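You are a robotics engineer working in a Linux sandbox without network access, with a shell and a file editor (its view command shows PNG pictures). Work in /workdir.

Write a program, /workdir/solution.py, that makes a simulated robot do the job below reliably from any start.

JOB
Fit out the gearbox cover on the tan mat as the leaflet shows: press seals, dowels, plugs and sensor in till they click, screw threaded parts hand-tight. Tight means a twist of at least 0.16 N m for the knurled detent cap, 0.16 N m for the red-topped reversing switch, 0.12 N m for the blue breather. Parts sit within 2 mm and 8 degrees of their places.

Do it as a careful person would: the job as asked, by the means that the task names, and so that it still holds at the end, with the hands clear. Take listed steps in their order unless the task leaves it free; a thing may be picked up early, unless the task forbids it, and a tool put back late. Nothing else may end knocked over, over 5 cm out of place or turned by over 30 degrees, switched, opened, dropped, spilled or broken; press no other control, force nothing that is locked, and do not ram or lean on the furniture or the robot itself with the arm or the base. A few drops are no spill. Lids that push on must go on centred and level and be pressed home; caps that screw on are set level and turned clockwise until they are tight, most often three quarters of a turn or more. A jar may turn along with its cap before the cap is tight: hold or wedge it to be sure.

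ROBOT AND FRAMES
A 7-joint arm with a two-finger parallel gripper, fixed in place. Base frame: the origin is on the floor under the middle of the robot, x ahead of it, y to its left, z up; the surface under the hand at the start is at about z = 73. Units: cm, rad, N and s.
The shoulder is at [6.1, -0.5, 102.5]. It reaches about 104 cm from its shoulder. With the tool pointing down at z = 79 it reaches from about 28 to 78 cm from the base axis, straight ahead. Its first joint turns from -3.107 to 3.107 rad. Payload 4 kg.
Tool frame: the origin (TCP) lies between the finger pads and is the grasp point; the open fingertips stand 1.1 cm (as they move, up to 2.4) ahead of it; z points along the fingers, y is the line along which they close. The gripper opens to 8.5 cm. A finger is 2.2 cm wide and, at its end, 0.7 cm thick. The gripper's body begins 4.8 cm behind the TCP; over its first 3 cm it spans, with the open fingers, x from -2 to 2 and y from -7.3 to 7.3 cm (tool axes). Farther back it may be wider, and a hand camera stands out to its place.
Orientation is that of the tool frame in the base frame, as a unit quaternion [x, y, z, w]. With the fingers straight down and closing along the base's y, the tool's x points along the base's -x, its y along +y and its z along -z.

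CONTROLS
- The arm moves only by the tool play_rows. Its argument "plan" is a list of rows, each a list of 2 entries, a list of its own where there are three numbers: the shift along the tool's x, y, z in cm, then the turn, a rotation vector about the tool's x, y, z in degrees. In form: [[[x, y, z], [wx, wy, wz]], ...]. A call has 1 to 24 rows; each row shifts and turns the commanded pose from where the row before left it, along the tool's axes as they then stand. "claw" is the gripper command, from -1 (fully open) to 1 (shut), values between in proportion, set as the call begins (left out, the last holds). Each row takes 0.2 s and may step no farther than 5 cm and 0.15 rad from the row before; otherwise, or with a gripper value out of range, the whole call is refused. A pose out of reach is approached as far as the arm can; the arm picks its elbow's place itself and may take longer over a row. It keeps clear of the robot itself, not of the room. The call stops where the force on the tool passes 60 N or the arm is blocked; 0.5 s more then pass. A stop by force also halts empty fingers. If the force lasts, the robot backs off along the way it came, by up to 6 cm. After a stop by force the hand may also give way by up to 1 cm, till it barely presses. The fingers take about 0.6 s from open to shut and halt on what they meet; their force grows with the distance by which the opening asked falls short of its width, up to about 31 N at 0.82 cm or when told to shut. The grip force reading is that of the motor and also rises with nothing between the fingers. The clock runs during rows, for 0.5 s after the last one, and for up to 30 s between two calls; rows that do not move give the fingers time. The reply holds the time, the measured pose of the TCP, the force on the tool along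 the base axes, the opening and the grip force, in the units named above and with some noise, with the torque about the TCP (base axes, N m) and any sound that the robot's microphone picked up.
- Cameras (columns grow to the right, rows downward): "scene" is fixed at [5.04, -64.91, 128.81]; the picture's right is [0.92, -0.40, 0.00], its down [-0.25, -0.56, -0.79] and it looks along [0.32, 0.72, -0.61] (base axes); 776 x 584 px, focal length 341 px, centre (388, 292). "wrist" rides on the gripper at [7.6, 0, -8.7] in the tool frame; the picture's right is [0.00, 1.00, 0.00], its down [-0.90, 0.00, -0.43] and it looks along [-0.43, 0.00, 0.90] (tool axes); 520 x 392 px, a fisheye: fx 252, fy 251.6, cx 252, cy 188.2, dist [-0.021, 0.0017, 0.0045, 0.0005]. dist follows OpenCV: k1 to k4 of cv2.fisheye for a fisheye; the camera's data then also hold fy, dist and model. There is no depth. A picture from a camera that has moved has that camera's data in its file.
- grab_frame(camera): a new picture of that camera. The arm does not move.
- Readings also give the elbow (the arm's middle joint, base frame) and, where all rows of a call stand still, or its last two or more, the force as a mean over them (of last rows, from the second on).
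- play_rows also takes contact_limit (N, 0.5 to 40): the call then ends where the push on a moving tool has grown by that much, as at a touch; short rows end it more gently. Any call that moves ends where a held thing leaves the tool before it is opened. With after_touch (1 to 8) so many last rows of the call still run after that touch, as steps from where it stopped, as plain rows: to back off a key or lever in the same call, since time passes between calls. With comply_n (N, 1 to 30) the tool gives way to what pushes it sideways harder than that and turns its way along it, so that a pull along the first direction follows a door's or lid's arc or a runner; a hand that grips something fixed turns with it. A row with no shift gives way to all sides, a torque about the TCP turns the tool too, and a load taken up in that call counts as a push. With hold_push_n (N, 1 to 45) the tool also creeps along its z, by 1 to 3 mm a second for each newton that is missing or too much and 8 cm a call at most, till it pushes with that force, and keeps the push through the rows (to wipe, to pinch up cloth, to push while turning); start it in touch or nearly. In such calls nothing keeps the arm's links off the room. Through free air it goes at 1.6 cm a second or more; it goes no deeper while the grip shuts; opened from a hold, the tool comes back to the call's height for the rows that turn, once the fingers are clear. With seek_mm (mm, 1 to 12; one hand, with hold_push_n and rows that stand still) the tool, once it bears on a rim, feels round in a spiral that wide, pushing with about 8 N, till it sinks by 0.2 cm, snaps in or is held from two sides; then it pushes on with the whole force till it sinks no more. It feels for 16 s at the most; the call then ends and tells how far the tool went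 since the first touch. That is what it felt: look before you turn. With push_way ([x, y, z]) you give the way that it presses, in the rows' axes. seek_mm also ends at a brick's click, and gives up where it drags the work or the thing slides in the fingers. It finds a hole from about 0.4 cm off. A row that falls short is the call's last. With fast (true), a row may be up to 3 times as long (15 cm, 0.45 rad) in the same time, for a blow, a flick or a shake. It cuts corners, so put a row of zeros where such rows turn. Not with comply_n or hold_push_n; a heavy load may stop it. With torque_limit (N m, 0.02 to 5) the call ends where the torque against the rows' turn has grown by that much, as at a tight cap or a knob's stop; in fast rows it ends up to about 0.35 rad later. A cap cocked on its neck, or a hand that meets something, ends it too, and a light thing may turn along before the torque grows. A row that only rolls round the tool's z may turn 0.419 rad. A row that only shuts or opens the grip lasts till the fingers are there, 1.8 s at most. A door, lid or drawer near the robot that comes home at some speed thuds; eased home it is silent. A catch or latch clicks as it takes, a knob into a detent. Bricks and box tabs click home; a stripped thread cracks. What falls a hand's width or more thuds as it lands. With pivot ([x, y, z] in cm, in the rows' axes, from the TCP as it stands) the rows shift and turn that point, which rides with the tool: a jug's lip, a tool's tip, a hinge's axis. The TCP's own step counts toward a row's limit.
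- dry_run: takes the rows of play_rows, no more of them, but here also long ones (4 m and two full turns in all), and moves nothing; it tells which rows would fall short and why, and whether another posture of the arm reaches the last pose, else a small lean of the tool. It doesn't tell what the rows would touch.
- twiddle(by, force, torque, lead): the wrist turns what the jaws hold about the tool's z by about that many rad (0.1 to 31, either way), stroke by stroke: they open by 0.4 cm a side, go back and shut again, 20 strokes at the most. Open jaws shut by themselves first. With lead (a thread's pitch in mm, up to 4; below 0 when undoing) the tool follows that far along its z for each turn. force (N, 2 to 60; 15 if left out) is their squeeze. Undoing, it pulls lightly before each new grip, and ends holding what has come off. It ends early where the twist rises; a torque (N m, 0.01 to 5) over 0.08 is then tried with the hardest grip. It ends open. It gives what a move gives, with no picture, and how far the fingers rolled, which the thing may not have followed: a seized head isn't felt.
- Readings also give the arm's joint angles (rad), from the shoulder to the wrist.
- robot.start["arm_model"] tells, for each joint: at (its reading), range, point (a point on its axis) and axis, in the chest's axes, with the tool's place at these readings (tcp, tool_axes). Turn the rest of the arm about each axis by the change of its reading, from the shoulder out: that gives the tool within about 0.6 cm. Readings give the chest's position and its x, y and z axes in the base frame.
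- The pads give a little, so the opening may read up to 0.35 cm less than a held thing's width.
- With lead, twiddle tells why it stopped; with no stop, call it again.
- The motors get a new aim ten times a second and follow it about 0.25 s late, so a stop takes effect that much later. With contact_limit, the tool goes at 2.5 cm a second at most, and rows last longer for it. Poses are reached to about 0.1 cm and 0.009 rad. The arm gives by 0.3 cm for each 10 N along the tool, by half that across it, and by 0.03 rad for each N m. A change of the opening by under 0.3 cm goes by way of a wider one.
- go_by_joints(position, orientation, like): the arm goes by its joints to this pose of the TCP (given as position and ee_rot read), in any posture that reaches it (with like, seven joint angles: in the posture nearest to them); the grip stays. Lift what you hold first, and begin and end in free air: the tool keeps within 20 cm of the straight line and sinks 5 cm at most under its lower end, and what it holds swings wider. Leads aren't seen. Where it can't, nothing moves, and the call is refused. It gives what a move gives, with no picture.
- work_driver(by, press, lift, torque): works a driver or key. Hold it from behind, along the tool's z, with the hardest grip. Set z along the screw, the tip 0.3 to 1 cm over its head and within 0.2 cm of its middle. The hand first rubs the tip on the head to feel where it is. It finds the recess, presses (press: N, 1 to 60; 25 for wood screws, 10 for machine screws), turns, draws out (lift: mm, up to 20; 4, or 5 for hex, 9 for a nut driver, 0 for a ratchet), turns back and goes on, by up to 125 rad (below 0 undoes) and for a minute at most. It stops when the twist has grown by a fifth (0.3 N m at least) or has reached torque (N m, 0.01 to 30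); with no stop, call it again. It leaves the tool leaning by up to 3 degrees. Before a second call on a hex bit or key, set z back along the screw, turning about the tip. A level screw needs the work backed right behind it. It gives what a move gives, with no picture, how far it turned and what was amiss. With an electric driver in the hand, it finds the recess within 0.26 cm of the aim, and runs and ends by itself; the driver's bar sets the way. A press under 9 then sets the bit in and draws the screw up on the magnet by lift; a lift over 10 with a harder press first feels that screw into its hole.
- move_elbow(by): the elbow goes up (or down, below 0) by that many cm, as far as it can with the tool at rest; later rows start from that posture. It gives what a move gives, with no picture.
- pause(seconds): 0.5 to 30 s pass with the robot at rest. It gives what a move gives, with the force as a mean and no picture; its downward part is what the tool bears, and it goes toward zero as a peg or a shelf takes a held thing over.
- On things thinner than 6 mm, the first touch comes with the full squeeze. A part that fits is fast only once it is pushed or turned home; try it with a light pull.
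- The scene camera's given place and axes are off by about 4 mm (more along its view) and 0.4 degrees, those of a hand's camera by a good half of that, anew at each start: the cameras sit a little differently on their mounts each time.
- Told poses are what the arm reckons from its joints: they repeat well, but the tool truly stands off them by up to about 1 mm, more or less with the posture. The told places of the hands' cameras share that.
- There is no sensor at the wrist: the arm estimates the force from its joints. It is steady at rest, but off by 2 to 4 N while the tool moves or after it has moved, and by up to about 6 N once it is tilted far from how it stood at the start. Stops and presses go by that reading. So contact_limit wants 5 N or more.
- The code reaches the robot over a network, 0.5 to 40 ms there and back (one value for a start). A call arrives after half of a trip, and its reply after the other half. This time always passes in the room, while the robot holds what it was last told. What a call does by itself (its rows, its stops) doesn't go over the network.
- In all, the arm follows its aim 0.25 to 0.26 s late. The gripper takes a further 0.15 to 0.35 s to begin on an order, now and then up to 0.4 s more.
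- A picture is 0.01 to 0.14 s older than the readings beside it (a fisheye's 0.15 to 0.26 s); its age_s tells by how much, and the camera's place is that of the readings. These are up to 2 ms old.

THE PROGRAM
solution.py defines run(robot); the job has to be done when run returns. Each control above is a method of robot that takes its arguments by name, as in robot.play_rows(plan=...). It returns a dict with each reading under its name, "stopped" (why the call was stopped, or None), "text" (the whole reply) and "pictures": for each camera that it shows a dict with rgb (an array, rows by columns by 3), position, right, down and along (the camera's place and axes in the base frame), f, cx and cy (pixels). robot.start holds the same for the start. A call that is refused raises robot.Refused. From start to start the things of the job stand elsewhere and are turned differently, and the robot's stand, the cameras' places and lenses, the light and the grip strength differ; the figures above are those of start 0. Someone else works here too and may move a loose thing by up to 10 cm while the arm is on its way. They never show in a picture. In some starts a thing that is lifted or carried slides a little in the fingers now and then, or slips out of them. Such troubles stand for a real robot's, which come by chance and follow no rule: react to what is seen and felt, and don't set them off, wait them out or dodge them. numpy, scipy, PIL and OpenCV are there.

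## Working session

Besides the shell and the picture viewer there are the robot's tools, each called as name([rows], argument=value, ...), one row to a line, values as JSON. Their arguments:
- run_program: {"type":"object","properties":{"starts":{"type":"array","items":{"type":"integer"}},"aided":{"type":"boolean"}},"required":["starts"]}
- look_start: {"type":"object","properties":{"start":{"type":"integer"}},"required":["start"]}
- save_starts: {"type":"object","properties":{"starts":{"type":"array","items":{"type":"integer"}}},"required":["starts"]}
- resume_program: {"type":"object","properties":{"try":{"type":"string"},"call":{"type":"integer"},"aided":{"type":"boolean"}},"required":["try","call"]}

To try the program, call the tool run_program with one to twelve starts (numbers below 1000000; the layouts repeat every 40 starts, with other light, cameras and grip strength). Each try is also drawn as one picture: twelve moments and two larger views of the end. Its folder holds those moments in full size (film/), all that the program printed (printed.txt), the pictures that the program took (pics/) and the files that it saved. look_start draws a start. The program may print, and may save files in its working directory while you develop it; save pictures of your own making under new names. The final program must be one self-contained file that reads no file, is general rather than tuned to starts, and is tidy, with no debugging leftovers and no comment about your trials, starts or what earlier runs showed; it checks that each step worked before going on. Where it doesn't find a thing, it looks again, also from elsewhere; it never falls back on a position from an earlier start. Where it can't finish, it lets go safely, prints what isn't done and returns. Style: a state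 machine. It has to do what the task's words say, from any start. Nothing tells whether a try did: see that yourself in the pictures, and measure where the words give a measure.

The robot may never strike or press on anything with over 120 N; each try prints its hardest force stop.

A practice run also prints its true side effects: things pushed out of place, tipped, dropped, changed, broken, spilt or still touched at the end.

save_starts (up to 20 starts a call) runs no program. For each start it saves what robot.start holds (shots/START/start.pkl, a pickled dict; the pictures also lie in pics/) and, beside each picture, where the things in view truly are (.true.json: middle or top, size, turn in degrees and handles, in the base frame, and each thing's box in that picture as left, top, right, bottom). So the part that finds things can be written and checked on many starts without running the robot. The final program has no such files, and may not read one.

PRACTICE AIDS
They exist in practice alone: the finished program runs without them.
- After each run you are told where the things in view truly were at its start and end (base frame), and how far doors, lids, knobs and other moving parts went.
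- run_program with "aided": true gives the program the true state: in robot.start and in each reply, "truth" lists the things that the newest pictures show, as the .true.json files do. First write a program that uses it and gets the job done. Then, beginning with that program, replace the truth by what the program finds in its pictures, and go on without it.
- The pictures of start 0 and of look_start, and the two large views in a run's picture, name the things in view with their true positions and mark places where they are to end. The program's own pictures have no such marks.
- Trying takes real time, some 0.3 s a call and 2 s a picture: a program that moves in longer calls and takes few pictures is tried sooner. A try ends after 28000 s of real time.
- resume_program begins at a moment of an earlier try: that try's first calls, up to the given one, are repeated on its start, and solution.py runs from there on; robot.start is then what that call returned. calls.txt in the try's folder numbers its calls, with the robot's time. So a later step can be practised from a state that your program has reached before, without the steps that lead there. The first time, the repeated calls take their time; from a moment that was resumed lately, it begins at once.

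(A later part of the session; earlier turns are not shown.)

```bash
cd /workdir; cat src/50_job.py
```

```text
# ---------------------------------------------------------------- the job

COVER_VIEWS = (((-1, -7, 77), 19, -1.5), ((-1, 7, 77), 19, -1.5), ((-2, 0, 77), 25, 0.0),
               ((-1, 7, 77), 19, 1.5), ((-1, -7, 77), 19, 1.5))
MAT_VIEWS = tuple(((x, y, TABLE), 28, 0.0) for x, y in ((16, 30), (-10, 26), (-15, 0), (-10, -26), (14, -29)))
CLOSE_VIEWS = tuple(((x, y, TABLE), 22, swivel) for x, y, swivel in (
    (22, 30, -0.4), (6, 28, 0.5), (-12, 30, 0.5), (-14, 12, -0.8), (-14, -8, 0.8), (-14, -28, -0.5),
    (0, -17, 0.6), (4, -30, -0.5), (22, -29, 0.4), (10, -7, 0.0), (10, 8, 0.0)))
TOUCH = 6
WIDTH_PLAY = 0.27
PRESSES = (14, 26, 40)
MAX_TRIES, MAX_FAULTS = 20, 5
CLEAR_HEIGHT = 95.0
THREAD_LEAD = 1.5


class Job:
    """A state machine: each state does one thing, checks it and returns the next state."""

    def __init__(self, robot):
        self.robot, self.arm = robot, Arm(robot)
        self.mount = np.zeros(6)
        self.station, self.bare_views, self.bare_with = None, [], []
        self.todo, self.undone = list(STEPS), []
        self.step = self.part = self.grip = None
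        self.trusted, self.inspected = [], []
        self.held = self.target = self.released = None
        self.tries = self.searches = self.offers = self.faults = 0
        self.fast = self.failed = False

    def run(self):
        state = self.find_cover
        while state:
            try:
                state = state()
            except Exception as fault:
                state = self.recover(fault)

    # ------------------------------------------------------------ tools of the states

    def look(self):
        return View(self.robot.grab_frame(camera="wrist")["pictures"]["wrist"], self.arm, self.mount)

    def move(self, *poses, **options):
        """A move through free air, taken up again once if it is stopped with an empty hand."""
        return self.arm.go(*poses, **options) or (not self.held and self.arm.go(poses[-1], **options))

    def travel(self, goal, opening=None, rest=0):
        load = self.held.part.corners if self.held else None
        path = self.station.route(self.arm.pose, goal, max(self.arm.opening, opening or 0), load)
        self.move(*path, step=2.2 if self.held else 4.5, opening=opening, rest=rest)
        return np.linalg.norm(self.arm.point - goal.point) < 1.5

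    def straighten(self, slack):
        """Brings the arm back to its plain posture if its elbow or wrist has wandered farther than the slack."""
        arm = self.arm
        if max(abs(arm.joints[2]), abs(arm.joints[4]), 1.1 - arm.joints[5]) > slack:
            rest = at_height(SHOULDER + 42 * flat(bearing_of(self.station.cover.origin)), 104)
            self.travel(Pose(rest, arm.pose.heading, 0.0))
            arm.unfold(rest)

    def look_from(self, pose):
        self.straighten(0.8)
        self.travel(pose, FULL_OPENING, rest=2)
        return self.look()

    def tour(self, sights):
        """Pictures of points in the cover's frame, each from a distance and with a swivel."""
        station = self.station
        poses = [station.viewpoint(station.cover.to_base(point), *rest) for point, *rest in sights]
        return [self.look_from(pose) for pose in poses if pose]

    def scenes(self, sights):
        return [Scene(view, self.station) for view in self.tour(sights)]

    def scenes_round(self, point):
        x, y, _ = self.station.cover.to_local(point)
        return self.scenes([((x + off, y, TABLE), 22, swivel) for off, swivel in ((2, -1.0), (-2, 1.0))])

    def missing(self):
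        """The kinds that are still needed and whose place is not known."""
        kinds = [step.kind for step in self.todo]
        for part in self.station.loose:
            if part.kind in kinds:
                kinds.remove(part.kind)
        return kinds

    def review(self, scenes):
        """Forgets the parts that have left their places on the mat; True if all are there."""
        loose, gone = self.station.loose, []
        for part in (part for part in loose if part.on_mat):
            for scene in scenes:
                scene.explain([other for other in loose if other is not part])
            near = [scene for scene in scenes if scene.shows_well(part)]
            if near and not still_there(best_shift(near, part, level_grid(0.4, 0.1))):
                gone.append(part)
        self.station.loose = [part for part in loose if part not in gone]
        return not gone

    def take_stock(self, scenes):
        self.review(scenes)
        if self.step and self.step.kind in self.missing():
            self.station.loose += filter(None, [find_fallen(scenes, self.station, self.step.kind)])
        self.station.loose += find_parts(scenes, self.station, self.missing())

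    def confirm(self, part):
        """Notes a loose part whose stance needs no closer look."""
        self.station.loose.append(part)
        self.inspected.append(part)

    def holding(self):
        arm, held = self.arm, self.held
        return arm.squeeze > 0.7 if held.kind in SOFT else arm.opening > min(0.5 * held.width, 0.6)

    def close_on(self, kind, width):
        """Shuts the jaws, only lightly on rubber."""
        self.arm.wait(3, opening=width - 1.3 if kind in SOFT else 0.0)

    def at_its_bore(self, part):
        return np.linalg.norm((part.middle - bore_centre(self.station.cover, self.step.bore))[:2]) < 1

    def foot_height(self):
        return self.held.at(self.arm.pose).foot[2]

    def feel_down(self, pose, depth, force, step=0.2):
        """From a pose straight down till the push has grown by the force; True at a touch."""
        return not self.arm.go(shifted(pose, -depth * UP), step=step, contact_limit=force)

    def let_go(self, play=0.9):
        """Opens a little and draws the hand back."""
        self.arm.wait(3, opening=self.held.width + play if self.held else None)
        self.held = None
        self.arm.back_off(2.0, 1.0)
        self.move(within_reach(backed(self.arm.pose, 2)), step=2.0)

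    # ------------------------------------------------------------ getting to know the station

    def find_cover(self):
        arm = self.arm
        cover, score = search_cover(View(self.robot.start["pictures"]["wrist"], arm, self.mount))
        first = bearing_of(cover.origin) if score > 0.5 else 0.4
        arm.go(within_reach(arm.pose._replace(point=at_height(arm.point, 110))), opening=FULL_OPENING)
        arm.unfold(at_height(SHOULDER + 40 * flat(first), 110))
        for bearing in first + np.array([0, -0.5, -1.0, -1.5, 0.5, 1.0]):
            arm.go(Pose(at_height(SHOULDER + 54 * flat(bearing), 106), bearing, 0.25), rest=2)
            view = self.look()
            cover, score = search_cover(view)
            if score > 0.6:
                cover, self.mount, _ = fit_cover([view], cover, self.mount)
                self.station = Station(cover)
                return self.survey
        return self.finish

    def survey(self):
        self.bare_views = self.tour(COVER_VIEWS)
        views = self.bare_views + self.tour(MAT_VIEWS)
        cover, self.mount, error = fit_cover(views, self.station.cover, self.mount)
        if error > 0.5:
            self.tries += 1
            return self.find_cover if self.tries < 3 else self.finish
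        self.station = Station(cover)
        leaflet = find_leaflet([Scene(view, self.station) for view in views], cover)
        if leaflet:
            self.station.place_leaflet(*leaflet)
        scenes = [Scene(view, self.station) for view in views]
        self.take_stock(scenes)
        self.station.place_foreign(find_foreign(scenes, self.station))
        if self.missing():
            self.take_stock(self.scenes(CLOSE_VIEWS))
        self.trusted = list(self.station.loose)
        return self.next_step

    def search(self):
        """Looks for what has gone: round the hand, on the cover, ever more widely, and last by touch in its bore."""
        station = self.station
        scenes = self.scenes_round(self.arm.point)
        compared = [Scene(self.look_from(view.pose), station, view, self.bare_with) for view in self.bare_views]
        self.searches += 1
        self.take_stock(scenes + compared + (self.scenes(MAT_VIEWS) if self.searches % 3 == 0 else []))
        for sights in (MAT_VIEWS, CLOSE_VIEWS):
            if self.missing():
                self.take_stock(self.scenes(sights) + compared)
        if any(part.kind is self.step.kind for part in station.loose):
            return self.choose
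        self.tries += MAX_TRIES // 2
        may_be_in = self.released and self.step.kind is not SPRING and self.tries <= MAX_TRIES
        return self.press if may_be_in else self.give_up("it was not found")

    def inspect(self):
        """Looks closely at a part that does not stand as it should, from two sides.

        The ends of a lying cap look alike, so that it is taken to point as it did.
        """
        station, part = self.station, self.part
        scenes = self.scenes_round(part.middle)
        station.loose = [other for other in station.loose if other is not part]
        found = find_fallen(scenes, station, part.kind, [part])
        if not found:
            station.missed.append(part)
            return self.search
        self.confirm(found.flipped() if part.kind is CAP and found.axes[:2, 2] @ part.axes[:2, 2] < -0.5 else found)
        return self.choose

    # ------------------------------------------------------------ one step of the leaflet

    def next_step(self):
        if not self.todo:
            return self.finish
        if self.step and self.step.kind is SMALL_SEAL:
            self.bare_views, self.bare_with = self.tour(COVER_VIEWS), list(self.station.fitted)
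        self.step, self.released = self.todo[0], None
        self.station.shunned, self.station.missed = [], []
        self.tries = self.searches = 0
        if any(step.bore == self.step.bore for step, _ in self.undone):
            return self.give_up("the part below it is not in")
        return self.choose

    def choose(self):
        """Chooses a part and a grip; one that has fallen onto something comes first."""
        self.tries += 1
        if self.tries > MAX_TRIES:
            return self.give_up("it took too many tries")
        parts = [part for part in self.station.loose if part.kind is self.step.kind]
        if not parts:
            return self.search
        parts = [part for part in parts if not part.on_mat] or parts
        grips = [(best_grip(self.station, part, self.step), part) for part in parts]
        self.grip, self.part = min(grips, key=lambda option: option[0].cost if option[0] else np.inf)
        part = self.part
        doubtful = not part.standing or not self.grip or (part.kind.turnover and part not in self.trusted)
        if part.on_mat and doubtful and part not in self.inspected:
            return self.inspect
        self.straighten(0.5)
        if not self.grip and self.released and self.at_its_bore(part):
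            self.station.loose.remove(part)
            return self.press
        return self.approach if self.grip else self.sweep

    def approach(self):
        """Goes to just before the grip and looks whether the part is still as it was seen."""
        station, part = self.station, self.part
        if not self.travel(backed(self.grip.pose, STAND_OFF), self.grip.opening, rest=2):
            station.shunned.append(self.grip.pose)
            self.straighten(0.0)
            return self.choose
        if not part.on_mat:
            return self.pick
        scene = Scene(self.look(), station)
        station.loose.remove(part)
        scene.explain(station.loose)
        self.part = refine([scene], part, 1.0)
        if not still_there(self.part):
            station.missed.append(part)
            return self.search
        if part not in self.inspected and seems_to_lie(scene, self.part):
            return self.inspect
        self.confirm(self.part)
        if not self.review([scene]):
            return self.search
        self.grip = best_grip(station, self.part, self.step)
        if not self.grip or np.linalg.norm(self.part.middle - part.middle) > 0.55:
            return self.choose
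        return self.pick

    def sweep(self):
        """Pushes a part out of a tight spot with the shut fingers, or else tries a tight grip."""
        arm, plan = self.arm, best_sweep(self.station, self.part)
        if not plan:
            self.grip = best_grip(self.station, self.part, self.step, tight=True)
            return self.pick if self.grip else self.give_up("the hand has no room to take it")
        pose, shift = plan
        self.station.shunned.append(pose)
        self.travel(within_reach(shifted(pose, 3 * UP)), 0.0)
        if arm.go(shifted(pose, 2.5 * UP), pose, step=0.5, contact_limit=8):
            arm.go(shifted(pose, shift), step=0.4, contact_limit=12)
        eased = shifted(arm.pose, -0.3 * shift / np.linalg.norm(shift))
        arm.go(eased, within_reach(shifted(eased, 3 * UP)), step=1.0)
        self.station.loose.remove(self.part)
        return self.search

    def pick(self):
        """Brings the fingers round the part."""
        arm, grip = self.arm, self.grip
        self.travel(backed(grip.pose, 4), grip.opening)
        arm.go(backed(grip.pose, 2.2), step=2.0)
        if arm.go(grip.pose, step=0.5, contact_limit=10):
            arm.settle(grip.pose)
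        self.station.loose.remove(self.part)
        self.station.shunned.append(grip.pose)
        if np.linalg.norm(arm.point - grip.pose.point) < 0.6:
            return self.grasp
        self.let_go()
        return self.search

    def grasp(self):
        """Shuts the jaws and checks the width, which also shows a part held by its corners or on its head."""
        arm, part, grip, kind = self.arm, self.part, self.grip, self.part.kind
        arm.sounds.clear()
        self.fast = self.failed = False
        self.close_on(kind, grip.width)
        if kind.flats and abs(arm.opening - grip.width) > WIDTH_PLAY:
            grip = self.grip = grip._replace(part=part, width=part.girth(arm.axes[:, 1]), final=False)
        self.held = Held(grip.part, arm.pose, grip.width)
        self.held.centre()
        if self.holding() and (kind in SOFT or not part.standing or abs(arm.opening - grip.width) <= WIDTH_PLAY):
            self.held.width = grip.width if kind in SOFT else arm.opening
            return self.lift
        by_stub = kind is PLUG and abs(arm.opening - np.ptp(PLUG.stack[0].outline)) < 0.2
        self.let_go(grip.opening - grip.width)
        if not by_stub:
            return self.search
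        self.confirm(part.flipped())
        return self.choose

    def lift(self):
        """Lifts the part and tells whether it can go to its bore as it is held."""
        arm, station = self.arm, self.station
        if self.at_its_bore(self.part):
            self.target = self.grip.pose
            return self.take_out
        arm.go(shifted(arm.pose, 1.0 * UP), within_reach(shifted(arm.pose, 3.0 * UP)), step=1.0)
        if not self.holding():
            return self.lost
        station.shunned.pop()
        self.target = placing(station, self.held, self.step, SPARE_SPAN / 2) if self.grip.final else None
        return self.carry if self.target else self.set_down

    def set_down(self):
        """Puts the part on a free spot, standing if it can, to take it again with a better grip."""
        pose = resting_place(self.station, self.held, self.part.foot)
        self.travel(within_reach(shifted(pose, 2.5 * UP)))
        if not self.holding():
            return self.lost
        part = self.held.at(pose)
        upright = abs(part.axes[2, 2]) > 0.98
        if self.arm.go(shifted(pose, (0.6 if upright else 0.3) * UP), step=0.5, contact_limit=8) and upright:
            self.feel_down(pose, 0.0 if self.held.kind in SOFT else 0.15, 5, step=0.1)
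        self.let_go(1.2)
        axes = turn_z(azimuth(part.axes[:, 0])) if upright else part.axes
        self.part = resting(part.kind, at_height(part.middle, TABLE), axes)
        self.station.loose.append(self.part)
        if not self.grip.part.standing or self.failed:
            return self.inspect
        self.trusted.append(self.part)
        return self.choose

    def lost(self):
        self.held = None
        self.arm.wait(5)
        self.move(within_reach(shifted(self.arm.pose, 3 * UP)))
        return self.press if self.arm.heard("snap") else self.search

    def carry(self):
        """Takes the part to just above its bore."""
        step, self.offers, self.released = self.step, 0, (self.target, self.held)
        self.travel(within_reach(shifted(self.target, (step.entry - step.set + 2.5) * UP)), rest=1)
        return self.set_in if self.holding() else self.lost

    def set_in(self):
        """Lowers the part into its bore, feeling for the bore if it lands on the rim."""
        arm, step, target = self.arm, self.step, self.target
        above = shifted(target, (step.entry - step.set + 0.35) * UP)
        if arm.go(above, step=0.5, contact_limit=8):
            arm.settle(above)
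        if not self.holding():
            return self.lost
        if step.kind in SOFT:
            return self.work_on
        self.feel_down(target, 0.3 if step.finish == "screw" else 0.0, TOUCH, step=0.15)
        if not self.entered():
            arm.wait(2, hold_push_n=9, seek_mm=6, push_way=(-UP @ arm.axes).tolist())
        if not self.entered():
            return self.take_out
        if step.finish == "screw":
            return self.start_thread
        self.released = arm.pose, self.held
        self.let_go(0.7)
        return self.press

    def work_on(self):
        """Rests a seal on its bearing, lets it come nearly round and works it down in small circles."""
        arm, target = self.arm, self.target
        arm.go(shifted(target, 0.45 * UP))
        arm.wait(2, opening=self.held.width - 0.6)
        circling = [shifted(target, 0.18 * flat(k * np.pi / 4) + 0.45 * max(1 - k / 8, 0) * UP) for k in range(17)]
        arm.go(*circling, target, step=0.14)
        self.let_go(0.7)
        return self.press

    def entered(self):
        step = self.step
        deep_enough = BORES[step.bore].rim - 0.35 if step.finish == "slip" else step.set + 0.25
        return self.arm.heard("snap") or self.foot_height() < deep_enough

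    def press(self):
        """Presses the part home with the fingertips and checks its height by touch."""
        arm, step = self.arm, self.step
        height = max([step.seat + step.kind.length] + [part.post[3] for part in self.station.at_bore(step.bore)])
        top = at_height(bore_centre(self.station.cover, step.bore), height)
        opening = step.kind.width - 1.6 if step.kind.width > 2 else 0.0
        pose = working_pose(self.station, top, opening, step.bore)
        above = shifted(pose, (step.set - step.seat + 0.8) * UP)
        near = np.linalg.norm(arm.point - above.point) < 6
        (self.move if near else self.travel)(within_reach(shifted(above, 1.5 * UP)), opening=opening)
        if arm.go(above, step=0.5, contact_limit=8):
            arm.settle(above, 0.1)
        for force in PRESSES if step.finish == "click" else (TOUCH,):
            self.feel_down(pose, 0.35 + 0.035 * force, force, step=0.12)
            excess = arm.point[2] - pose.point[2]
            arm.go(shifted(pose, (max(excess, 0) + 0.3) * UP))
            clicked = step.finish != "click" or arm.heard("snap") or (self.fast and abs(excess) < 0.25)
            proud = excess > step.entry - step.seat - 0.15 and not (step.kind in SOFT and force == PRESSES[0])
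            if clicked or proud or excess < -0.25:
                break
        self.move(within_reach(backed(above, 3)))
        if clicked and (abs(excess) < 0.25 or step.finish == "click"):
            return self.done
        return self.search if excess < -0.25 else self.retake

    def start_thread(self):
        """Turns the part a little under a light push; a light pull tells whether its thread has caught."""
        arm = self.arm
        arm.play([[[0.0, 0.0, 0.0], [0.0, 0.0, 10.0]]] * 7, hold_push_n=6)
        height = arm.point[2]
        arm.back_off(1.6, 0.15, contact_limit=12)
        if arm.point[2] < height + 0.3:
            return self.screw
        self.offers += 1
        return self.set_in if self.offers < 3 else self.take_out

    def screw(self):
        """Turns the part in till the twist is reached."""
        arm = self.arm
        for _ in range(3):
            arm.read(self.robot.twiddle(by=24.0, lead=THREAD_LEAD, torque=self.step.twist))
            if arm.stopped:
                break
        self.released = self.target._replace(point=arm.point), self.held
        tight = "torque asked" in (arm.stopped or "")
        self.let_go(1.2)
        return self.press if tight else self.retake

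    def retake(self):
        """Grips a part that does not sit right where the hand left it, and unscrews it if need be."""
        arm, (pose, held) = self.arm, self.released
        self.travel(within_reach(backed(pose, 3)), held.width + 1.0)
        arm.go(pose, step=0.4, contact_limit=8)
        for _ in range(2 if self.step.finish == "screw" else 0):
            arm.read(self.robot.twiddle(by=-24.0, lead=-THREAD_LEAD))
            if arm.stopped:
                break
        self.close_on(held.kind, held.width)
        self.held = held
        over_bearing = held.kind in SOFT and arm.opening > held.width - 0.55
        return self.stuck if over_bearing else self.take_out

    def take_out(self):
        """Lifts a part that did not go in, to take it anew from the mat."""
        arm, height = self.arm, self.arm.point[2]
        rise = max(self.step.entry + 2.5 - self.foot_height(), 2.0)
        arm.go(within_reach(shifted(arm.pose, rise * UP)), step=0.4, contact_limit=15)
        if not self.holding():
            return self.lost
        self.failed = True
        return self.set_down if arm.point[2] > height + 0.8 else self.stuck

    def stuck(self):
        """A part that has caught in its bore or on its bearing is driven home from there."""
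        self.tries += 3
        self.fast = True
        if self.step.finish == "screw" and self.tries <= MAX_TRIES:
            return self.screw
        self.released = self.arm.pose, self.held
        self.let_go()
        return self.press if self.tries <= MAX_TRIES else self.give_up("it is stuck in its bore")

    def done(self):
        step, cover = self.todo.pop(0), self.station.cover
        foot = at_height(bore_centre(cover, step.bore), step.seat)
        self.station.fitted.append(Part(step.kind, foot, turn_z(cover.angle + np.pi)))
        return self.next_step

    # ------------------------------------------------------------ ending

    def give_up(self, why):
        self.undone.append((self.todo.pop(0), why))
        return self.next_step

    def recover(self, fault):
        """Takes the step up again after a refused call or another fault, and ends if they keep coming."""
        print(f"Fault: {fault}")
        self.faults += 1
        if self.faults > MAX_FAULTS + 2:
            return self.report
        if self.faults > MAX_FAULTS or not (self.step and self.todo):
            return self.finish
        return self.set_down if self.held else self.choose

    def finish(self):
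        """Lowers what the hand still holds till it rests, and takes the hand clear."""
        arm = self.arm
        if self.held:
            self.feel_down(arm.pose, self.held.at(arm.pose).floor - TABLE, TOUCH, step=0.5)
            self.let_go()
        arm.go(within_reach(shifted(arm.pose, max(CLEAR_HEIGHT - arm.point[2], 0) * UP)))
        return self.report

    def report(self):
        left = "the work was broken off" if self.step else "the cover was not found"
        for step, why in self.undone + [(step, left) for step in self.todo]:
            print(f"Not done: {step.kind.name} ({step.bore}): {why}.")
        if not self.undone and not self.todo:
            print("All parts are fitted.")


def run(robot):
    Job(robot).run()
```

```bash
cd /workdir; cat src/10_base.py
```

```text
"""Fit out the gearbox cover in the order of its leaflet.

Units are cm, rad and N. The cover's frame has its origin midway between the dowel
bores, x towards the leaflet and y to the left; heights are those of the base frame.
"""
from collections import namedtuple

import cv2
import numpy as np
from scipy.optimize import least_squares
from scipy.spatial.transform import Rotation

TABLE = 73.0
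UP = np.array([0.0, 0.0, 1.0])

Bore = namedtuple("Bore", "x y rim radius boss")
BORES = {
    "large": Bore(0.2, 8.8, 76.94, 2.41, 3.0),
    "small": Bore(3.4, 1.6, 76.94, 1.81, 2.4),
    "detent": Bore(5.0, -4.6, 78.54, 0.79, 1.5),
    "vent": Bore(1.2, -9.8, 78.23, 0.65, 1.2),
    "switch": Bore(-5.2, -11.2, 77.62, 0.85, 1.6),
    "sensor": Bore(-1.8, -3.6, 78.02, 0.85, 1.4),
    "dowel 1": Bore(-5.8, 12.7, 77.33, 0.73, 1.3),
    "dowel 2": Bore(5.8, -12.7, 77.33, 0.73, 1.3),
    "port 1": Bore(6.4, 6.2, 77.23, 1.07, 1.6),
    "port 2": Bore(-6.0, 7.0, 77.23, 1.07, 1.6),
    "port 3": Bore(-5.2, 1.8, 77.23, 1.07, 1.6),
}


# ---------------------------------------------------------------- geometry

def wrap(angle):
    return (angle + np.pi) % (2 * np.pi) - np.pi


def turn_z(angle):
    c, s = np.cos(angle), np.sin(angle)
    return np.array([[c, -s, 0.0], [s, c, 0.0], [0.0, 0.0, 1.0]])


def flat(angle):
    return np.array([np.cos(angle), np.sin(angle), 0.0])


def at_height(point, z):
    return np.array([point[0], point[1], z], float)


def ring(count):
    angles = np.linspace(0, 2 * np.pi, count, endpoint=False)
    return np.stack([np.cos(angles), np.sin(angles), 0 * angles], 1)


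def box_points(xs, ys, zs, step):
    """A grid of points that fills a box."""
    axes = [np.linspace(a, b, int(abs(b - a) / step) + 2) for a, b in (xs, ys, zs)]
    return np.stack(np.meshgrid(*axes), -1).reshape(-1, 3)


def level_grid(reach, step):
    values = np.arange(-reach, reach + step / 2, step)
    return np.stack(np.meshgrid(values, values, [0.0]), -1).reshape(-1, 3)


class Frame:
    """A level frame: a place on the floor plan and a turn about the vertical."""

    def __init__(self, x, y, angle):
        self.origin, self.angle, self.axes = np.array([x, y, 0.0]), angle, turn_z(angle)

    def to_base(self, points):
        return np.asarray(points, float) @ self.axes.T + self.origin

    def to_local(self, points):
        return (np.asarray(points, float) - self.origin) @ self.axes


# ---------------------------------------------------------------- the arm

SHOULDER = np.array([6.1, -0.5, 102.5])
WRIST_TO_TCP = 30.95
UPPER_ARM, FOREARM = 42.1, 31.4
ARM_SPAN, SPARE_SPAN = (24.0, 72.0), 0.7
MAX_SWIVEL, MAX_BEND = 2.6, 1.95
FULL_OPENING = 8.5

# Heading is the direction in which the hand camera stands off the tool's axis;
# tilt swings the fingers towards that side, about the line along which they close.
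Pose = namedtuple("Pose", "point heading tilt")


def tool_axes(heading, tilt):
    c, s = np.cos(tilt), np.sin(tilt)
    return turn_z(heading) @ np.array([[c, 0.0, s], [0.0, -1.0, 0.0], [s, 0.0, -c]])


def bearing_of(point):
    return np.arctan2(point[1] - SHOULDER[1], point[0] - SHOULDER[0])


def wrist_of(pose):
    return pose.point - WRIST_TO_TCP * tool_axes(pose.heading, pose.tilt)[:, 2]


def reachable(pose, stretch=0.0):
    """Whether the arm reaches a pose with its elbow up, within the range of its wrist."""
    wrist = wrist_of(pose)
    span, bearing = np.linalg.norm(wrist - SHOULDER), bearing_of(wrist)
    if not ARM_SPAN[0] < span < ARM_SPAN[1] + stretch or abs(pose.heading - bearing) > MAX_SWIVEL:
        return False
    slope = (np.arcsin((wrist[2] - SHOULDER[2]) / span)
             - np.arccos((span ** 2 + FOREARM ** 2 - UPPER_ARM ** 2) / (2 * span * FOREARM)))
    forearm = np.cos(slope) * flat(bearing) + np.sin(slope) * UP
    return forearm @ (pose.point - wrist) > WRIST_TO_TCP * np.cos(MAX_BEND)


def within_reach(pose):
    """The pose, shifted level by as much as the arm's length asks."""
    x, y, z = wrist_of(pose) - SHOULDER
    limits = np.sqrt(np.maximum(np.square(np.add(ARM_SPAN, [0, SPARE_SPAN])) - z * z, 1))
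    out = np.hypot(x, y)
    return shifted(pose, np.array([x, y, 0]) * (np.clip(out, *limits) / out - 1))


def fingertip(opening):
    """How far the fingertips stand ahead of the TCP."""
    return np.sqrt(32.5 - (opening / 2 - 0.63) ** 2) - 3.3


def between(a, b, share):
    return Pose(*(u + (v - u) * share for u, v in zip(a, b)))


def shifted(pose, shift):
    return pose._replace(point=pose.point + shift)


class Arm:
    """Moves the tool through poses and keeps the newest readings."""

    STILL = [[0.0, 0.0, 0.0], [0.0, 0.0, 0.0]]

    def __init__(self, robot):
        self.robot = robot
        self.sounds = []
        self.read(robot.start)

    def read(self, reply):
        self.reply = reply
        self.point = np.array(reply["position"], float)
        self.axes = Rotation.from_quat(reply["ee_rot"]).as_matrix()
        self.opening, self.squeeze = reply["grip_width"], reply["grip_force"]
        self.joints = reply["joint angles"]
        self.stopped = reply["stopped"]
        self.sounds += [line for line in reply["text"].split("\n") if line.startswith("heard")]
        heading = np.arctan2(self.axes[0, 1], -self.axes[1, 1])
        expected = bearing_of(self.point) + self.joints[6]
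        heading = expected + wrap(heading - expected)
        tilt = np.arctan2(self.axes[:, 2] @ flat(heading), -self.axes[2, 2])
        self.pose = Pose(self.point, heading, tilt)

    def heard(self, *words):
        return any(word in sound for sound in self.sounds for word in words)

    def play(self, rows, opening=None, **options):
        if opening is not None:
            options["claw"] = float(np.clip(1 - 2 * opening / FULL_OPENING, -1, 1))
        for first in range(0, len(rows), 24):
            self.read(self.robot.play_rows(plan=rows[first:first + 24], **options))
            if self.stopped:
                return False
        return True

    def wait(self, rows=1, **options):
        return self.play([self.STILL] * rows, **options)

    def go(self, *poses, step=4.5, rest=0, **options):
        """Along straight lines through the poses; False if the call was stopped."""
        poses = (self.pose,) + poses
        lengths = [max(np.linalg.norm(b.point - a.point) / step,
                       np.hypot(b.heading - a.heading, b.tilt - a.tilt) / 0.125) + 1e-6
                   for a, b in zip(poses, poses[1:])]
        way = np.r_[0, np.cumsum(lengths)]
        table = np.array([np.r_[pose.point, pose.heading, pose.tilt] for pose in poses])
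        rows, point, axes = [], self.point, self.axes
        for at in np.linspace(0, way[-1], int(way[-1]) + 2)[1:]:
            via = np.array([np.interp(at, way, column) for column in table.T])
            spin = Rotation.from_matrix(axes.T @ tool_axes(*via[3:])).as_rotvec()
            spin *= min(1.0, 0.148 / (np.linalg.norm(spin) + 1e-9))
            rows.append([(axes.T @ (via[:3] - point)).tolist(), np.degrees(spin).tolist()])
            point, axes = via[:3], axes @ Rotation.from_rotvec(spin).as_matrix()
        return self.play(rows + [self.STILL] * rest, **options)

    def back_off(self, distance, step, **options):
        """Straight back along the fingers, whichever way the hand leans."""
        count = int(np.ceil(distance / step))
        return self.play([[[0.0, 0.0, -distance / count], [0.0, 0.0, 0.0]]] * count, **options)

    def settle(self, pose, within=0.05):
        """Works off what friction leaves of a move."""
        for _ in range(3):
            if np.linalg.norm((self.point - pose.point)[:2]) < within:
                break
            self.go(pose)

    def unfold(self, point):
        """To a point in free air, with the elbow up and the wrist joint in mid-range."""
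        heading = bearing_of(point)
        try:
            self.read(self.robot.go_by_joints(
                position=[float(v) for v in point],
                orientation=Rotation.from_matrix(tool_axes(heading, 0)).as_quat().tolist(),
                like=[float(heading), 0.3, 0.0, 1.5, 0.0, 1.3, 0.0]))
        except self.robot.Refused:
            self.go(Pose(point, heading, 0.0))


# ---------------------------------------------------------------- the hand camera

def finger_boxes(opening):
    """The gripper's moving parts as (x, y, z) ranges in the tool frame."""
    half, tip = opening / 2, fingertip(opening)
    for side in (-1, 1):
        for wide, inner, outer, low, high in ((1.1, 0.0, 0.7, 0.0, 3.8),
                                              (1.1, 0.7, 1.35, 0.65, 2.0),
                                              (1.2, 0.7, 1.9, 2.0, 3.2),
                                              (1.35, 0.7, 2.5, 3.2, 4.4),
                                              (1.95, 0.1, 1.4, 3.85, 5.3)):
            yield (-wide, wide), (side * (half + inner), side * (half + outer)), (tip - high, tip - low)


class View:
    """One picture of the hand camera. The mount is its shift and turn from the told place."""

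    def __init__(self, picture, arm, mount):
        self.picture = picture
        self.rgb = np.asarray(picture["rgb"], np.float32)
        self.grey = np.log(cv2.GaussianBlur(self.rgb.mean(2), (0, 0), 0.6) + 12)
        self.pose, self.tool, self.opening = arm.pose, (arm.point, arm.axes), arm.opening
        self.remount(mount)
        self.free = self.unblocked()

    def remount(self, mount):
        told = np.stack([self.picture[key] for key in ("right", "down", "along")], 1)
        self.eye = self.picture["position"] + told @ mount[:3]
        self.axes = told @ Rotation.from_rotvec(mount[3:]).as_matrix()

    def lens(self, angle):
        k, square = self.picture["dist"], angle * angle
        return 1 + square * (k[0] + square * (k[1] + square * (k[2] + square * k[3])))

    def project(self, points):
        p, pic = (points - self.eye) @ self.axes, self.picture
        off = np.hypot(p[..., 0], p[..., 1]) + 1e-9
        angle = np.minimum(np.arctan2(off, p[..., 2]), 1.5)
        scale = angle * self.lens(angle) / off
        return np.stack([pic["cx"] + pic["f"] * scale * p[..., 0],
                         pic["cy"] + pic["fy"] * scale * p[..., 1]], -1)

    def rays(self, pixels):
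        pic = self.picture
        x, y = (pixels[..., 0] - pic["cx"]) / pic["f"], (pixels[..., 1] - pic["cy"]) / pic["fy"]
        angle = bent = np.hypot(x, y) + 1e-9
        for _ in range(3):
            angle = bent / self.lens(angle)
        scale = np.sin(angle) / bent
        return np.stack([x * scale, y * scale, np.cos(angle)], -1) @ self.axes.T

    def on_level(self, pixels, z):
        rays = self.rays(pixels)
        return self.eye + rays * ((z - self.eye[2]) / np.minimum(rays[..., 2], -1e-3))[..., None]

    def unblocked(self):
        """The pixels that show neither the gripper nor the lens's dark rim."""
        rows, columns = self.grey.shape
        free = np.zeros((rows, columns), np.uint8)
        cv2.circle(free, (int(self.picture["cx"]), int(self.picture["cy"])), 258, 1, -1)
        free[[0, -1]] = free[:, [0, -1]] = 0
        point, axes = self.tool
        knuckle = fingertip(self.opening) - 4.3
        links = [((-2.0, 2.0), (y, y + 2.5), (-9.0, knuckle)) for y in (-7.5, -5.0, 2.5, 5.0)]
        links.append(((-2.0, 2.0), (-2.5, 2.5), (-9.0, -4.6)))
        for box in links + list(finger_boxes(self.opening)):
            pixels = self.project(point + box_points(*box, 2.0) @ axes.T)
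            cv2.fillConvexPoly(free, cv2.convexHull(pixels.round().astype(np.int32)), 0)
        return cv2.erode(free, np.ones((5, 5), np.uint8)).astype(np.float32)

    def sees(self, pixels):
        return sample(self.free, pixels) > 0.99


def sample(image, pixels, method=cv2.INTER_LINEAR):
    """Interpolated values of an image at an array of pixel places."""
    shape, count = pixels.shape[:-1], pixels[..., 0].size
    grid = np.zeros((count // 1024 + 1, 1024, 2), np.float32)
    grid.reshape(-1, 2)[:count] = pixels.reshape(-1, 2)
    values = cv2.remap(image, grid, None, method)
    return values.reshape(-1, *image.shape[2:])[:count].reshape(shape + image.shape[2:])


# ---------------------------------------------------------------- finding the cover

def bore_centre(cover, name):
    bore = BORES[name]
    return cover.to_base([bore.x, bore.y, bore.rim])


def search_cover(view):
    """Matches the pattern of dark bores; gives the best frame and its score."""
    cell, half = 0.25, 220
    corner = view.on_level(np.array([view.picture["cx"], view.picture["cy"] - 30]), 77.4)[:2] - half * cell
    x, y = np.meshgrid(*(corner[:, None] + cell * np.arange(2 * half)))
    maps = {}
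    for name, bore in BORES.items():
        pixels = view.project(np.stack([x, y, 0 * x + bore.rim], -1))
        grey, seen = sample(view.grey, pixels), view.sees(pixels)
        sides = []
        for way in ring(8):
            grid = np.zeros((41, 41), np.float32)
            for radius, sign in ((bore.radius + 0.25, 1), (bore.radius - 0.4, -1)):
                column, row = (20 + way[:2] * radius / cell).round().astype(int)
                grid[row, column] += sign
            sides.append(cv2.filter2D(grey, -1, grid))
        contrast = np.sort(sides, 0)[:3].mean(0)
        maps[name] = np.clip(contrast / (0.15 if bore.radius > 1.5 else 0.35), 0, 1) * seen
    maps = {name: cv2.dilate(m.astype(np.float32), np.ones((3, 3))) + 0.2 * m.astype(np.float32)
            for name, m in maps.items()}
    best = (-1.0, None)
    for angle in np.radians(np.arange(-180, 180, 1.5)):
        total = np.zeros((2 * half - 120,) * 2, np.float32)
        for name, bore in BORES.items():
            column, row = (60 + turn_z(angle)[:2, :2] @ [bore.x, bore.y] / cell).round().astype(int)
            total += maps[name][row:row + len(total), column:column + len(total)]
        _, score, _, place = cv2.minMaxLoc(total)
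        if score > best[0]:
            best = (score, Frame(*(corner + (np.array(place) + 60) * cell), angle))
    return best[1], best[0] / (1.2 * len(BORES))


def rim_shift(view, cover):
    """The level shift of the cover at which its rims stand out best in one picture."""
    shifts, total = level_grid(1.8, 0.15), 0
    for name, bore in BORES.items():
        outer, inner = (view.project(bore_centre(cover, name) + shifts[:, None] + radius * ring(16))
                        for radius in (bore.radius + 0.15, bore.radius - 0.15))
        contrast = np.tanh((sample(view.grey, outer) - sample(view.grey, inner)) / 0.4)
        total = total + (contrast * view.sees(outer) * view.sees(inner)).sum(1)
    return shifts[total.argmax()]


def rim_pixels(view, centre, radius, reach):
    """Where a bore's dark inside meets its bright rim, within reach of the expected circle."""
    ways, radii = ring(32), radius + np.linspace(-reach, reach, 25)
    pixels = view.project(centre + ways[:, None] * radii[:, None])
    slope = np.gradient(np.exp(sample(view.grey, pixels)), axis=1)
    peak = slope.max(1, keepdims=True)
    weight = np.clip(slope - 0.6 * peak, 0, None) + 1e-9
    good = (view.sees(pixels).all(1) & (peak[:, 0] > 0.35 * np.median(peak))
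            & (peak[:, 0] > 0) & (abs(slope.argmax(1) - 12) < 12))
    found = (weight * radii).sum(1) / weight.sum(1)
    return view.project(centre + ways * found[:, None])[good]


def rim_misfit(view, pixels, centre, radius):
    """Distances in pixels of rim points from a circle; blur may widen all of them alike."""
    off = np.linalg.norm(view.on_level(pixels, centre[2]) - centre, axis=1) - radius
    return (off - 0.8 * off.mean()) * view.picture["f"] / np.linalg.norm(centre - view.eye)


def fit_cover(views, cover, mount):
    """Refines the cover's frame and the camera's mount together.

    Also gives how far the picture that agrees least would have the cover shifted.
    """
    values = np.r_[cover.origin[:2], cover.angle, mount]
    spread = np.r_[[0.3] * 3, [0.004] * 3]

    def apply(values):
        for view in views:
            view.remount(values[3:])
        return Frame(*values[:3])

    def misfit(values):
        frame = apply(values)
        parts = [rim_misfit(view, pixels, bore_centre(frame, name), BORES[name].radius)
                 for view, name, pixels in rims]
        return np.concatenate(parts + [values[3:] / spread])

    for reach in (0.45, 0.4, 0.3, 0.2):
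        frame = apply(values)
        shifts = [rim_shift(view, frame) if reach > 0.35 else 0 for view in views]
        rims = [(view, name, rim_pixels(view, bore_centre(frame, name) + shift, bore.radius, reach))
                for view, shift in zip(views, shifts) for name, bore in BORES.items()]
        rims = [rim for rim in rims if len(rim[2]) >= 26]
        if len(rims) < 5:
            return cover, mount, np.inf
        values = least_squares(misfit, values, loss="soft_l1", f_scale=0.3,
                               x_scale=np.r_[0.1, 0.1, 0.01, spread], max_nfev=15).x
    frame = apply(values)
    facing = [view for view in views if np.linalg.norm((view.eye - frame.origin)[:2]) < 12]
    return frame, values[3:], max((np.linalg.norm(rim_shift(view, frame)) for view in facing), default=0.0)
```

```bash
cd /workdir; cat src/20_world.py src/40_plan.py | cut -c1-200 | head -330
```

```text
# ---------------------------------------------------------------- the parts

# A part is a stack of convex prisms on its own z axis, with its foot at the origin.
# The marks are discs on a prism's upper and lower face, as (radius, look).
Prism = namedtuple("Prism", "outline low high wall face above below", defaults=[(), ()])
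CIRCLE = ring(20)[:, :2]


class Kind:
    """A kind of part.

    Width is what the jaws close on, hold the fingertips' height above the foot, flats the
    angle between the ways in which the jaws can close, rests the slopes of its axis when it lies.
    It counts as upside down where its edges fit better that way by more than the turnover factor.
    """

    def __init__(self, name, stack, width=0.0, hold=0.0, flats=0.0, rests=(0.0,), turnover=None):
        self.name, self.stack, self.length = name, stack, stack[-1].high
        self.width, self.hold, self.flats, self.rests, self.turnover = width, hold, flats, rests, turnover
        self.waist = next(prism for prism in stack if prism.high > hold)
        self.head = max((self.waist.low + self.waist.high) / 2, min(1.45, self.length - 0.6))
        self.reversible = len(stack) == 1 and stack[0].above == stack[0].below
        self.looks = {look for prism in stack for look in (prism.wall, prism.face, *dict(prism.above).values())}


def drum(radius, *rest):
    return Prism(radius * CIRCLE, *rest)


def block(xs, ys, low, high, wall, face):
    corners = [(xs[0], ys[0]), (xs[1], ys[0]), (xs[1], ys[1]), (xs[0], ys[1])]
    return Prism(np.array(corners), low, high, wall, face)


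def bearing(name, radius, height, hole):
    marks = (radius - 0.28, "cage"), (hole + 0.28, "steel"), (hole, "hole")
    return Kind(name, [drum(radius, 0, height, "mirror", "steel", marks, marks)], 2 * radius, 0.75)


def seal(name, radius, height, hole, look):
    above, below = [(hole, "hole")], [(radius - 0.4, look), (hole, "hole")]
    return Kind(name, [drum(radius, 0, height, look, look, above, below)], 2 * radius, 0.4, turnover=1.17)


EAR = np.vstack([1.2 * ring(20)[:11] @ turn_z(np.pi / 2).T,
                 0.7 * ring(12)[:7] @ turn_z(-np.pi / 2).T + [2.1, 0, 0]])[:, :2]
LARGE_BEARING = bearing("large ball bearing", 2.35, 1.5, 1.2)
SMALL_BEARING = bearing("small ball bearing", 1.75, 1.4, 0.8)
LARGE_SEAL = seal("large oil seal", 2.85, 1.2, 1.15, "brown")
SMALL_SEAL = seal("small oil seal", 2.25, 1.1, 0.85, "black")
PLUNGER = Kind("detent plunger",
               [drum(0.73, 0, 1.1, "mirror", "steel"), drum(0.41, 1.1, 3.8, "stem", "steel")],
               0.82, 2.55, rests=(-0.12,))
SPRING = Kind("green detent spring",
              [drum(0.7, 0, 2.6, "green", "green", [(0.45, "hole")], [(0.45, "hole")])], 1.42, 1.55)
CAP = Kind("knurled detent cap",
           [drum(1.53, 0, 2.7, "knurl", "brass", [], [(1.15, "brass")])], 3.08, 1.2, turnover=1.45)
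BREATHER = Kind("blue breather",
                [drum(0.55, 0, 1.1, "stem", "steel"), drum(0.85, 1.1, 1.95, "stem", "steel"),
                 drum(1.25, 1.95, 3.15, "blue", "blue"), drum(0.8, 3.15, 3.4, "blue", "blue")],
                2.48, 2.0, rests=(0.0, 0.35))
SWITCH = Kind("red-topped reversing switch",
              [drum(0.8, 0, 0.9, "stem", "steel"),
               Prism(1.56 * ring(6)[:, :2], 0.9, 2.2, "mirror", "steel"),
               drum(0.9, 2.2, 3.3, "red", "red")],
              2.68, 1.15, flats=np.pi / 3, rests=(0.0, -0.33, 0.72))
SENSOR = Kind("black speed sensor",
              [drum(0.8, 0, 1.7, "black", "black"), Prism(EAR, 1.7, 2.1, "black", "black"),
               block((-0.75, 0.75), (-0.9, 0.9), 2.1, 3.6, "black", "black"),
               block((-0.5, 0.5), (-0.7, 0.7), 3.6, 4.4, "grey", "grey")],
              1.65, 2.4, flats=np.pi / 2, rests=(-0.14,))
DOWEL = Kind("hollow dowel", [drum(0.7, 0, 2.2, "black", "black")], 1.4, 1.3)
PLUG = Kind("yellow port plug",
            [drum(1.0, 0, 0.85, "yellow", "yellow"), drum(1.5, 0.85, 1.7, "yellow", "yellow", [(1.22, "cup")])],
            2.96, 0.92, rests=(0.0, 0.6), turnover=0.92)


class Part:
    """A part where it was seen: the middle of its foot, and its axes as columns."""

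    def __init__(self, kind, foot, axes=np.eye(3), score=0.0, shown=0.0):
        self.kind, self.foot, self.axes = kind, np.array(foot, float), axes
        self.score, self.shown = score, shown
        self.middle = self.foot + axes[:, 2] * kind.length / 2
        self.corners = np.vstack([self.place(p.outline, z) for p in kind.stack for z in (p.low, p.high)])
        self.floor = self.corners[:, 2].min()
        self.on_mat = abs(self.floor - TABLE) < 1e-3
        self.standing = self.on_mat and axes[2, 2] > 0.999
        (x, y), radius = cv2.minEnclosingCircle(self.corners[:, :2].astype(np.float32))
        self.post = x, y, radius, self.corners[:, 2].max()

    def place(self, outline, z):
        return self.foot + np.c_[outline, np.full(len(outline), z)] @ self.axes.T

    def moved(self, shift, score=0.0, shown=0.0):
        return Part(self.kind, self.foot + shift, self.axes, score, shown)

    def flipped(self):
        return Part(self.kind, 2 * self.middle - self.foot, self.axes * [1, -1, -1], self.score, self.shown)

    def girth(self, way):
        """How wide it is along a direction where the jaws take it."""
        return np.ptp(self.place(self.kind.waist.outline, 0.0) @ way)

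    def turned(self, angle, pivot):
        return Part(self.kind, pivot + turn_z(angle) @ (self.foot - pivot), turn_z(angle) @ self.axes)


# ---------------------------------------------------------------- the station

# Fixed things in the cover's frame, as x range, y range and top.
PLATE = ((-9.2, 9.2), (-15.2, 15.2), 73.7)
CASTING = ((-8.0, 8.0), (-14.2, 14.2), 76.2)
RACK = ((-8.0, 9.5), (-22.4, -18.8), 74.5)
SURROUNDINGS = (((-40.0, 40.0), (-120.0, -39.0), 84.0), ((33.0, 60.0), (-120.0, 120.0), 200.0),
                ((9.0, 32.0), (50.0, 120.0), 100.0))
MAT = ((-21.5, 31.5), (-36.0, 35.9))
OTHER_MAT = ((-21.5, 31.5), (37.9, 120.0))
BENCH = ((-22.4, 32.4), (-36.9, 49.0))
LEAFLET_HALF, LEAFLET_DEPTH, LEAFLET_TOP, LEAFLET_LEAN = 21.0, 19.3, 99.5, np.radians(30)


def inside(points, xs, ys, margin=0.0):
    return ((points[..., 0] > xs[0] + margin) & (points[..., 0] < xs[1] - margin)
            & (points[..., 1] > ys[0] + margin) & (points[..., 1] < ys[1] - margin))


class Solid:
    """A box that stands on the table, its front leaning back by an angle."""

    def __init__(self, frame, xs, ys, top, lean=0.0):
        normals = np.array([[-np.cos(lean), 0, np.sin(lean)], [1, 0, 0], [0, -1, 0], [0, 1, 0], [0, 0, 1]])
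        corners = np.array([[xs[0], ys[0], TABLE], [xs[1], ys[1], top]])[[0, 1, 0, 1, 1]]
        self.normals = normals @ frame.axes.T
        self.offsets = (self.normals * frame.to_base(corners)).sum(1)

    def gap(self, points, stretch=1.0):
        """Signed distance, in which height above the top counts by the stretch."""
        off = points @ self.normals.T - self.offsets
        off[..., -1] *= stretch
        return np.linalg.norm(np.maximum(off, 0), axis=-1) + np.minimum(off.max(-1), 0)

    def hides(self, eye, points, margin=0.0):
        """Whether it stands between the eye and the points."""
        enter, leave = 0.0, 1.0
        for normal, offset in zip(self.normals, self.offsets + margin):
            along = (points - eye) @ normal + 1e-9
            share = (offset - eye @ normal) / along
            enter = np.maximum(enter, np.where(along < 0, share, 0))
            leave = np.minimum(leave, np.where(along > 0, share, 1))
        return enter < leave


def post_gap(points, x, y, radius, top, stretch):
    """Signed distance from an upright cylinder."""
    side, above = np.hypot(points[..., 0] - x, points[..., 1] - y) - radius, (points[..., 2] - top) * stretch
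    return np.hypot(np.maximum(side, 0), np.maximum(above, 0)) + np.minimum(np.maximum(side, above), 0)


def hand_points(opening):
    """The hand as balls in the tool frame: their middles and radii."""
    fingers = np.vstack([box_points(*box, 1.1) for box in finger_boxes(opening)])
    swing = 0.58 - np.arcsin((opening / 2 - 0.57) / 5.75)
    joints = np.array([[opening / 2 + 2.55, fingertip(opening) - 5.1],
                       [3.06 + 3.17 * np.cos(swing), -8.35 + 3.17 * np.sin(swing)], [3.06, -8.35]])
    links = np.vstack([np.linspace(joints[0], joints[1], 6), np.linspace(joints[1], joints[2], 4)])
    balls = [(x, side * y, z, 0.7) for x in (-0.75, 0.75) for side in (-1, 1) for y, z in links]
    balls += [(x, y, z, 1.3) for x in (-0.8, 0.8) for y in (-2.4, -0.8, 0.8, 2.4) for z in (-5.9, -7.5)]
    balls += [(0, 0, z, 4.6) for z in (-12, -15, -19, -24, -29, -33)]
    balls += [(x, y, -9.6, 2.2) for x in (4.5, 7.8) for y in (-0.8, 0.8)]
    balls += [(5.6, y, -17.5, 2.4) for y in (-3, 0, 3)]
    balls = np.vstack([np.c_[fingers, np.zeros(len(fingers))], balls])
    return balls[:, :3], balls[:, 3]


def in_base(poses, points):
    """Points of the tool frame at each of the poses."""
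    return np.array([pose.point + points @ tool_axes(pose.heading, pose.tilt).T for pose in poses])


def densely(poses):
    """The path through the poses in short steps that the arm can reach."""
    path = []
    for a, b in zip(poses, poses[1:]):
        turn = np.hypot(b.heading - a.heading, b.tilt - a.tilt)
        count = int(np.ceil(max(np.linalg.norm(b.point - a.point) / 2.0, turn / 0.06) - 1e-6))
        path += [within_reach(between(a, b, (i + 1) / count)) for i in range(count)]
    return path


class Station:
    """What is known of the room: the cover, the leaflet, the other mat's kit, and loose and fitted parts.

    Shunned are the poses that have failed in this step, missed the parts that were not where they seemed.
    """

    def __init__(self, cover):
        self.cover = cover
        self.fixtures = [Solid(cover, *box) for box in (PLATE, CASTING, RACK)]
        self.surroundings = [Solid(cover, *box) for box in SURROUNDINGS]
        self.bosses = [Part(Kind(name, [drum(bore.boss, 0, bore.rim - CASTING[2], "steel", "steel")]),
                            at_height(bore_centre(cover, name), CASTING[2])) for name, bore in BORES.items()]
        self.loose, self.fitted, self.shunned, self.missed = [], [], [], []
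        self.place_leaflet(10.5, 0.0, 0.0, LEAFLET_HALF + 11)
        self.place_foreign([], OTHER_MAT[1][0] + 3)

    def place_leaflet(self, x, y, angle, half=LEAFLET_HALF):
        frame = Frame(*self.cover.to_base([x, y, 0])[:2], self.cover.angle + angle)
        self.leaflet = Solid(frame, (0, LEAFLET_DEPTH), (-half, half), LEAFLET_TOP, LEAFLET_LEAN)

    def place_foreign(self, things, known_to=BENCH[1][1]):
        """The other mat's things as far as they are known; the rest of it is kept clear of as a whole."""
        self.foreign = things
        self.unknown = Solid(self.cover, OTHER_MAT[0], (known_to, OTHER_MAT[1][1]), TABLE + 3.5)

    def can_hold(self, part):
        """Whether a part could be where it seems to be."""
        def kinds_there(others):
            return [other.kind for other in others if np.linalg.norm(other.middle - part.middle) < 1.3]

        return (inside(self.cover.to_local(part.middle), *BENCH)
                and all(solid.gap(part.middle) > 0 for solid in (self.leaflet, self.fixtures[1], self.unknown))
                and not kinds_there(self.loose + self.fitted) and kinds_there(self.missed).count(part.kind) < 2)

    def at_bore(self, name):
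        """A bore's boss and the parts that are in it."""
        centre = bore_centre(self.cover, name)
        return [part for part in self.bosses + self.fitted if np.linalg.norm((part.foot - centre)[:2]) < 0.5]

    def gap(self, points, skip=(), stretch=1.0):
        """Distance of points from all that stands on the table."""
        solids = self.fixtures + self.surroundings + [self.leaflet, self.unknown]
        gaps = [solid.gap(points, stretch) for solid in solids]
        posts = [part.post for part in self.bosses + self.loose + self.fitted + self.foreign if part not in skip]
        low = points[..., 2].min()
        return np.min(gaps + [post_gap(points, *post, stretch) for post in posts if post[3] > low - 4], 0)

    def room(self, poses, opening, skip=(), stretch=4.0):
        """For each pose, the hand's distance from the nearest thing.

        Heights are known better than places, so that under the fingers counts by the stretch.
        """
        middles, radii = hand_points(opening)
        points, sharp = in_base(poses, middles), radii == 0
        gaps = self.gap(points, skip, np.where(sharp, stretch, 1))
        return (np.minimum(gaps, (points[..., 2] - TABLE) * np.where(sharp, 6, 1)) - radii).min(1)

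    def viewpoint(self, target, distance, swivel=0.0):
        """A free pose from which the camera looks down at a point as steeply as it can."""
        eye, sight = np.array([7.6, 0, -8.7]), np.array([-0.21, 0, 0.978])
        options = []
        for farther in (0, 5, 10, 16):
            for off in np.radians(np.arange(-90, 91, 15)):
                for tilt in np.radians(np.arange(0, 49, 6)):
                    heading = bearing_of(target) + swivel + off
                    point = target - tool_axes(heading, tilt) @ (eye + (distance + farther) * sight)
                    pose = Pose(point, heading, tilt)
                    if reachable(pose):
                        options.append((abs(tilt - 0.2) + 0.3 * abs(off) + 0.05 * farther, pose))
        options.sort(key=lambda option: option[0])
        return next((pose for _, pose in options if self.room([pose], FULL_OPENING)[0] > 2.5), None)

    def route(self, start, goal, opening, load=None):
        """A path to the goal over the things in between, as low as is safe.

        The load is the held part's corners in the tool frame.
        """
        def room(poses):
            gaps = self.room(poses, opening, stretch=1.0)
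            return gaps if load is None else np.minimum(gaps, self.gap(in_base(poses, load)).min(1))

        ends = room([start, goal]) - 0.1
        front = [self.cover.to_base([min(x, -2.0), y, 0])
                 for x, y, _ in (self.cover.to_local(pose.point) for pose in (start, goal))]
        detours = [[], front[:1], front[1:], front]
        lowest = min(start.point[2], goal.point[2])
        if np.linalg.norm((goal.point - start.point)[:2]) > 8:
            hanging = hand_points(opening)[0] if load is None else load
            drop = max(pose.point[2] - in_base([pose], hanging)[..., 2].min() for pose in (start, goal))
            lowest = max(lowest, TABLE + (5 if load is None else 3) + drop)
        best = (-np.inf, [])
        for lift, detour in ((lift, d) for lift in np.arange(0, 30, 1.5) for d in detours[:1 + 3 * (lift > 7)]):
            height = lowest + lift
            stops = [start.point] + detour + [goal.point]
            way = np.r_[0, np.cumsum([np.linalg.norm((b - a)[:2]) + 1e-3 for a, b in zip(stops, stops[1:])])]
            poses = [between(start, goal, share) for share in way / way[-1]]
            poses = [pose._replace(point=at_height(stop, max(height, pose.point[2])))
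                     for pose, stop in zip(poses, stops)]
            path = densely([start] + poses + [goal]) or [goal]
            need = [end + 0.25 * np.linalg.norm([via.point - pose.point for via in path], axis=1)
                    for end, pose in zip(ends, (start, goal))]
            spare = (room(path) - np.minimum(np.minimum(*need), 1.0)).min()
            if spare >= 0:
                return path
            best = max(best, (spare, path), key=lambda option: option[0])
        return best[1]


# ---------------------------------------------------------------- grips and placings

# Heights of the part's foot: where it meets its bore, where it stops when it is set in, and
# where it ends. The twist is asked of a threaded part, well above what counts as tight.
Step = namedtuple("Step", "kind bore entry set seat finish twist", defaults=[0.0])
STEPS = (
    Step(LARGE_BEARING, "large", 76.94, 76.2, 76.2, "slip"),
    Step(SMALL_BEARING, "small", 76.94, 76.2, 76.2, "slip"),
    Step(LARGE_SEAL, "large", 77.7, 77.15, 76.94, "click"),
    Step(SMALL_SEAL, "small", 77.6, 77.1, 76.94, "click"),
    Step(PLUNGER, "detent", 78.54, 76.2, 76.2, "slip"),
    Step(SPRING, "detent", 80.0, 77.25, 77.25, "slip"),
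    Step(CAP, "detent", 80.0, 78.3, 77.8, "screw", 0.22),
    Step(BREATHER, "vent", 78.23, 77.6, 77.1, "screw", 0.17),
    Step(SWITCH, "switch", 77.62, 77.2, 76.7, "screw", 0.22),
    Step(SENSOR, "sensor", 78.02, 76.7, 76.41, "click"),
    Step(DOWEL, "dowel 1", 77.33, 76.5, 76.2, "click"),
    Step(DOWEL, "dowel 2", 77.33, 76.5, 76.2, "click"),
    Step(PLUG, "port 1", 77.23, 76.7, 76.4, "click"),
    Step(PLUG, "port 2", 77.23, 76.7, 76.4, "click"),
    Step(PLUG, "port 3", 77.23, 76.7, 76.4, "click"),
)
SOFT = (LARGE_SEAL, SMALL_SEAL)
FLAT = SOFT + (LARGE_BEARING, SMALL_BEARING, PLUG)
STAND_OFF = 6.0
SWIVELS = np.radians(np.arange(-135, 136, 15))
SKEWS = np.radians([0, -10, 10, -20, 20])
UPRIGHT_TILTS = np.radians(np.r_[-12:18:3, 18:71:4])
LEANING_TILTS = np.radians(np.arange(-40, 61, 5))
TILT_RANGE = np.radians([-42, 68])
```

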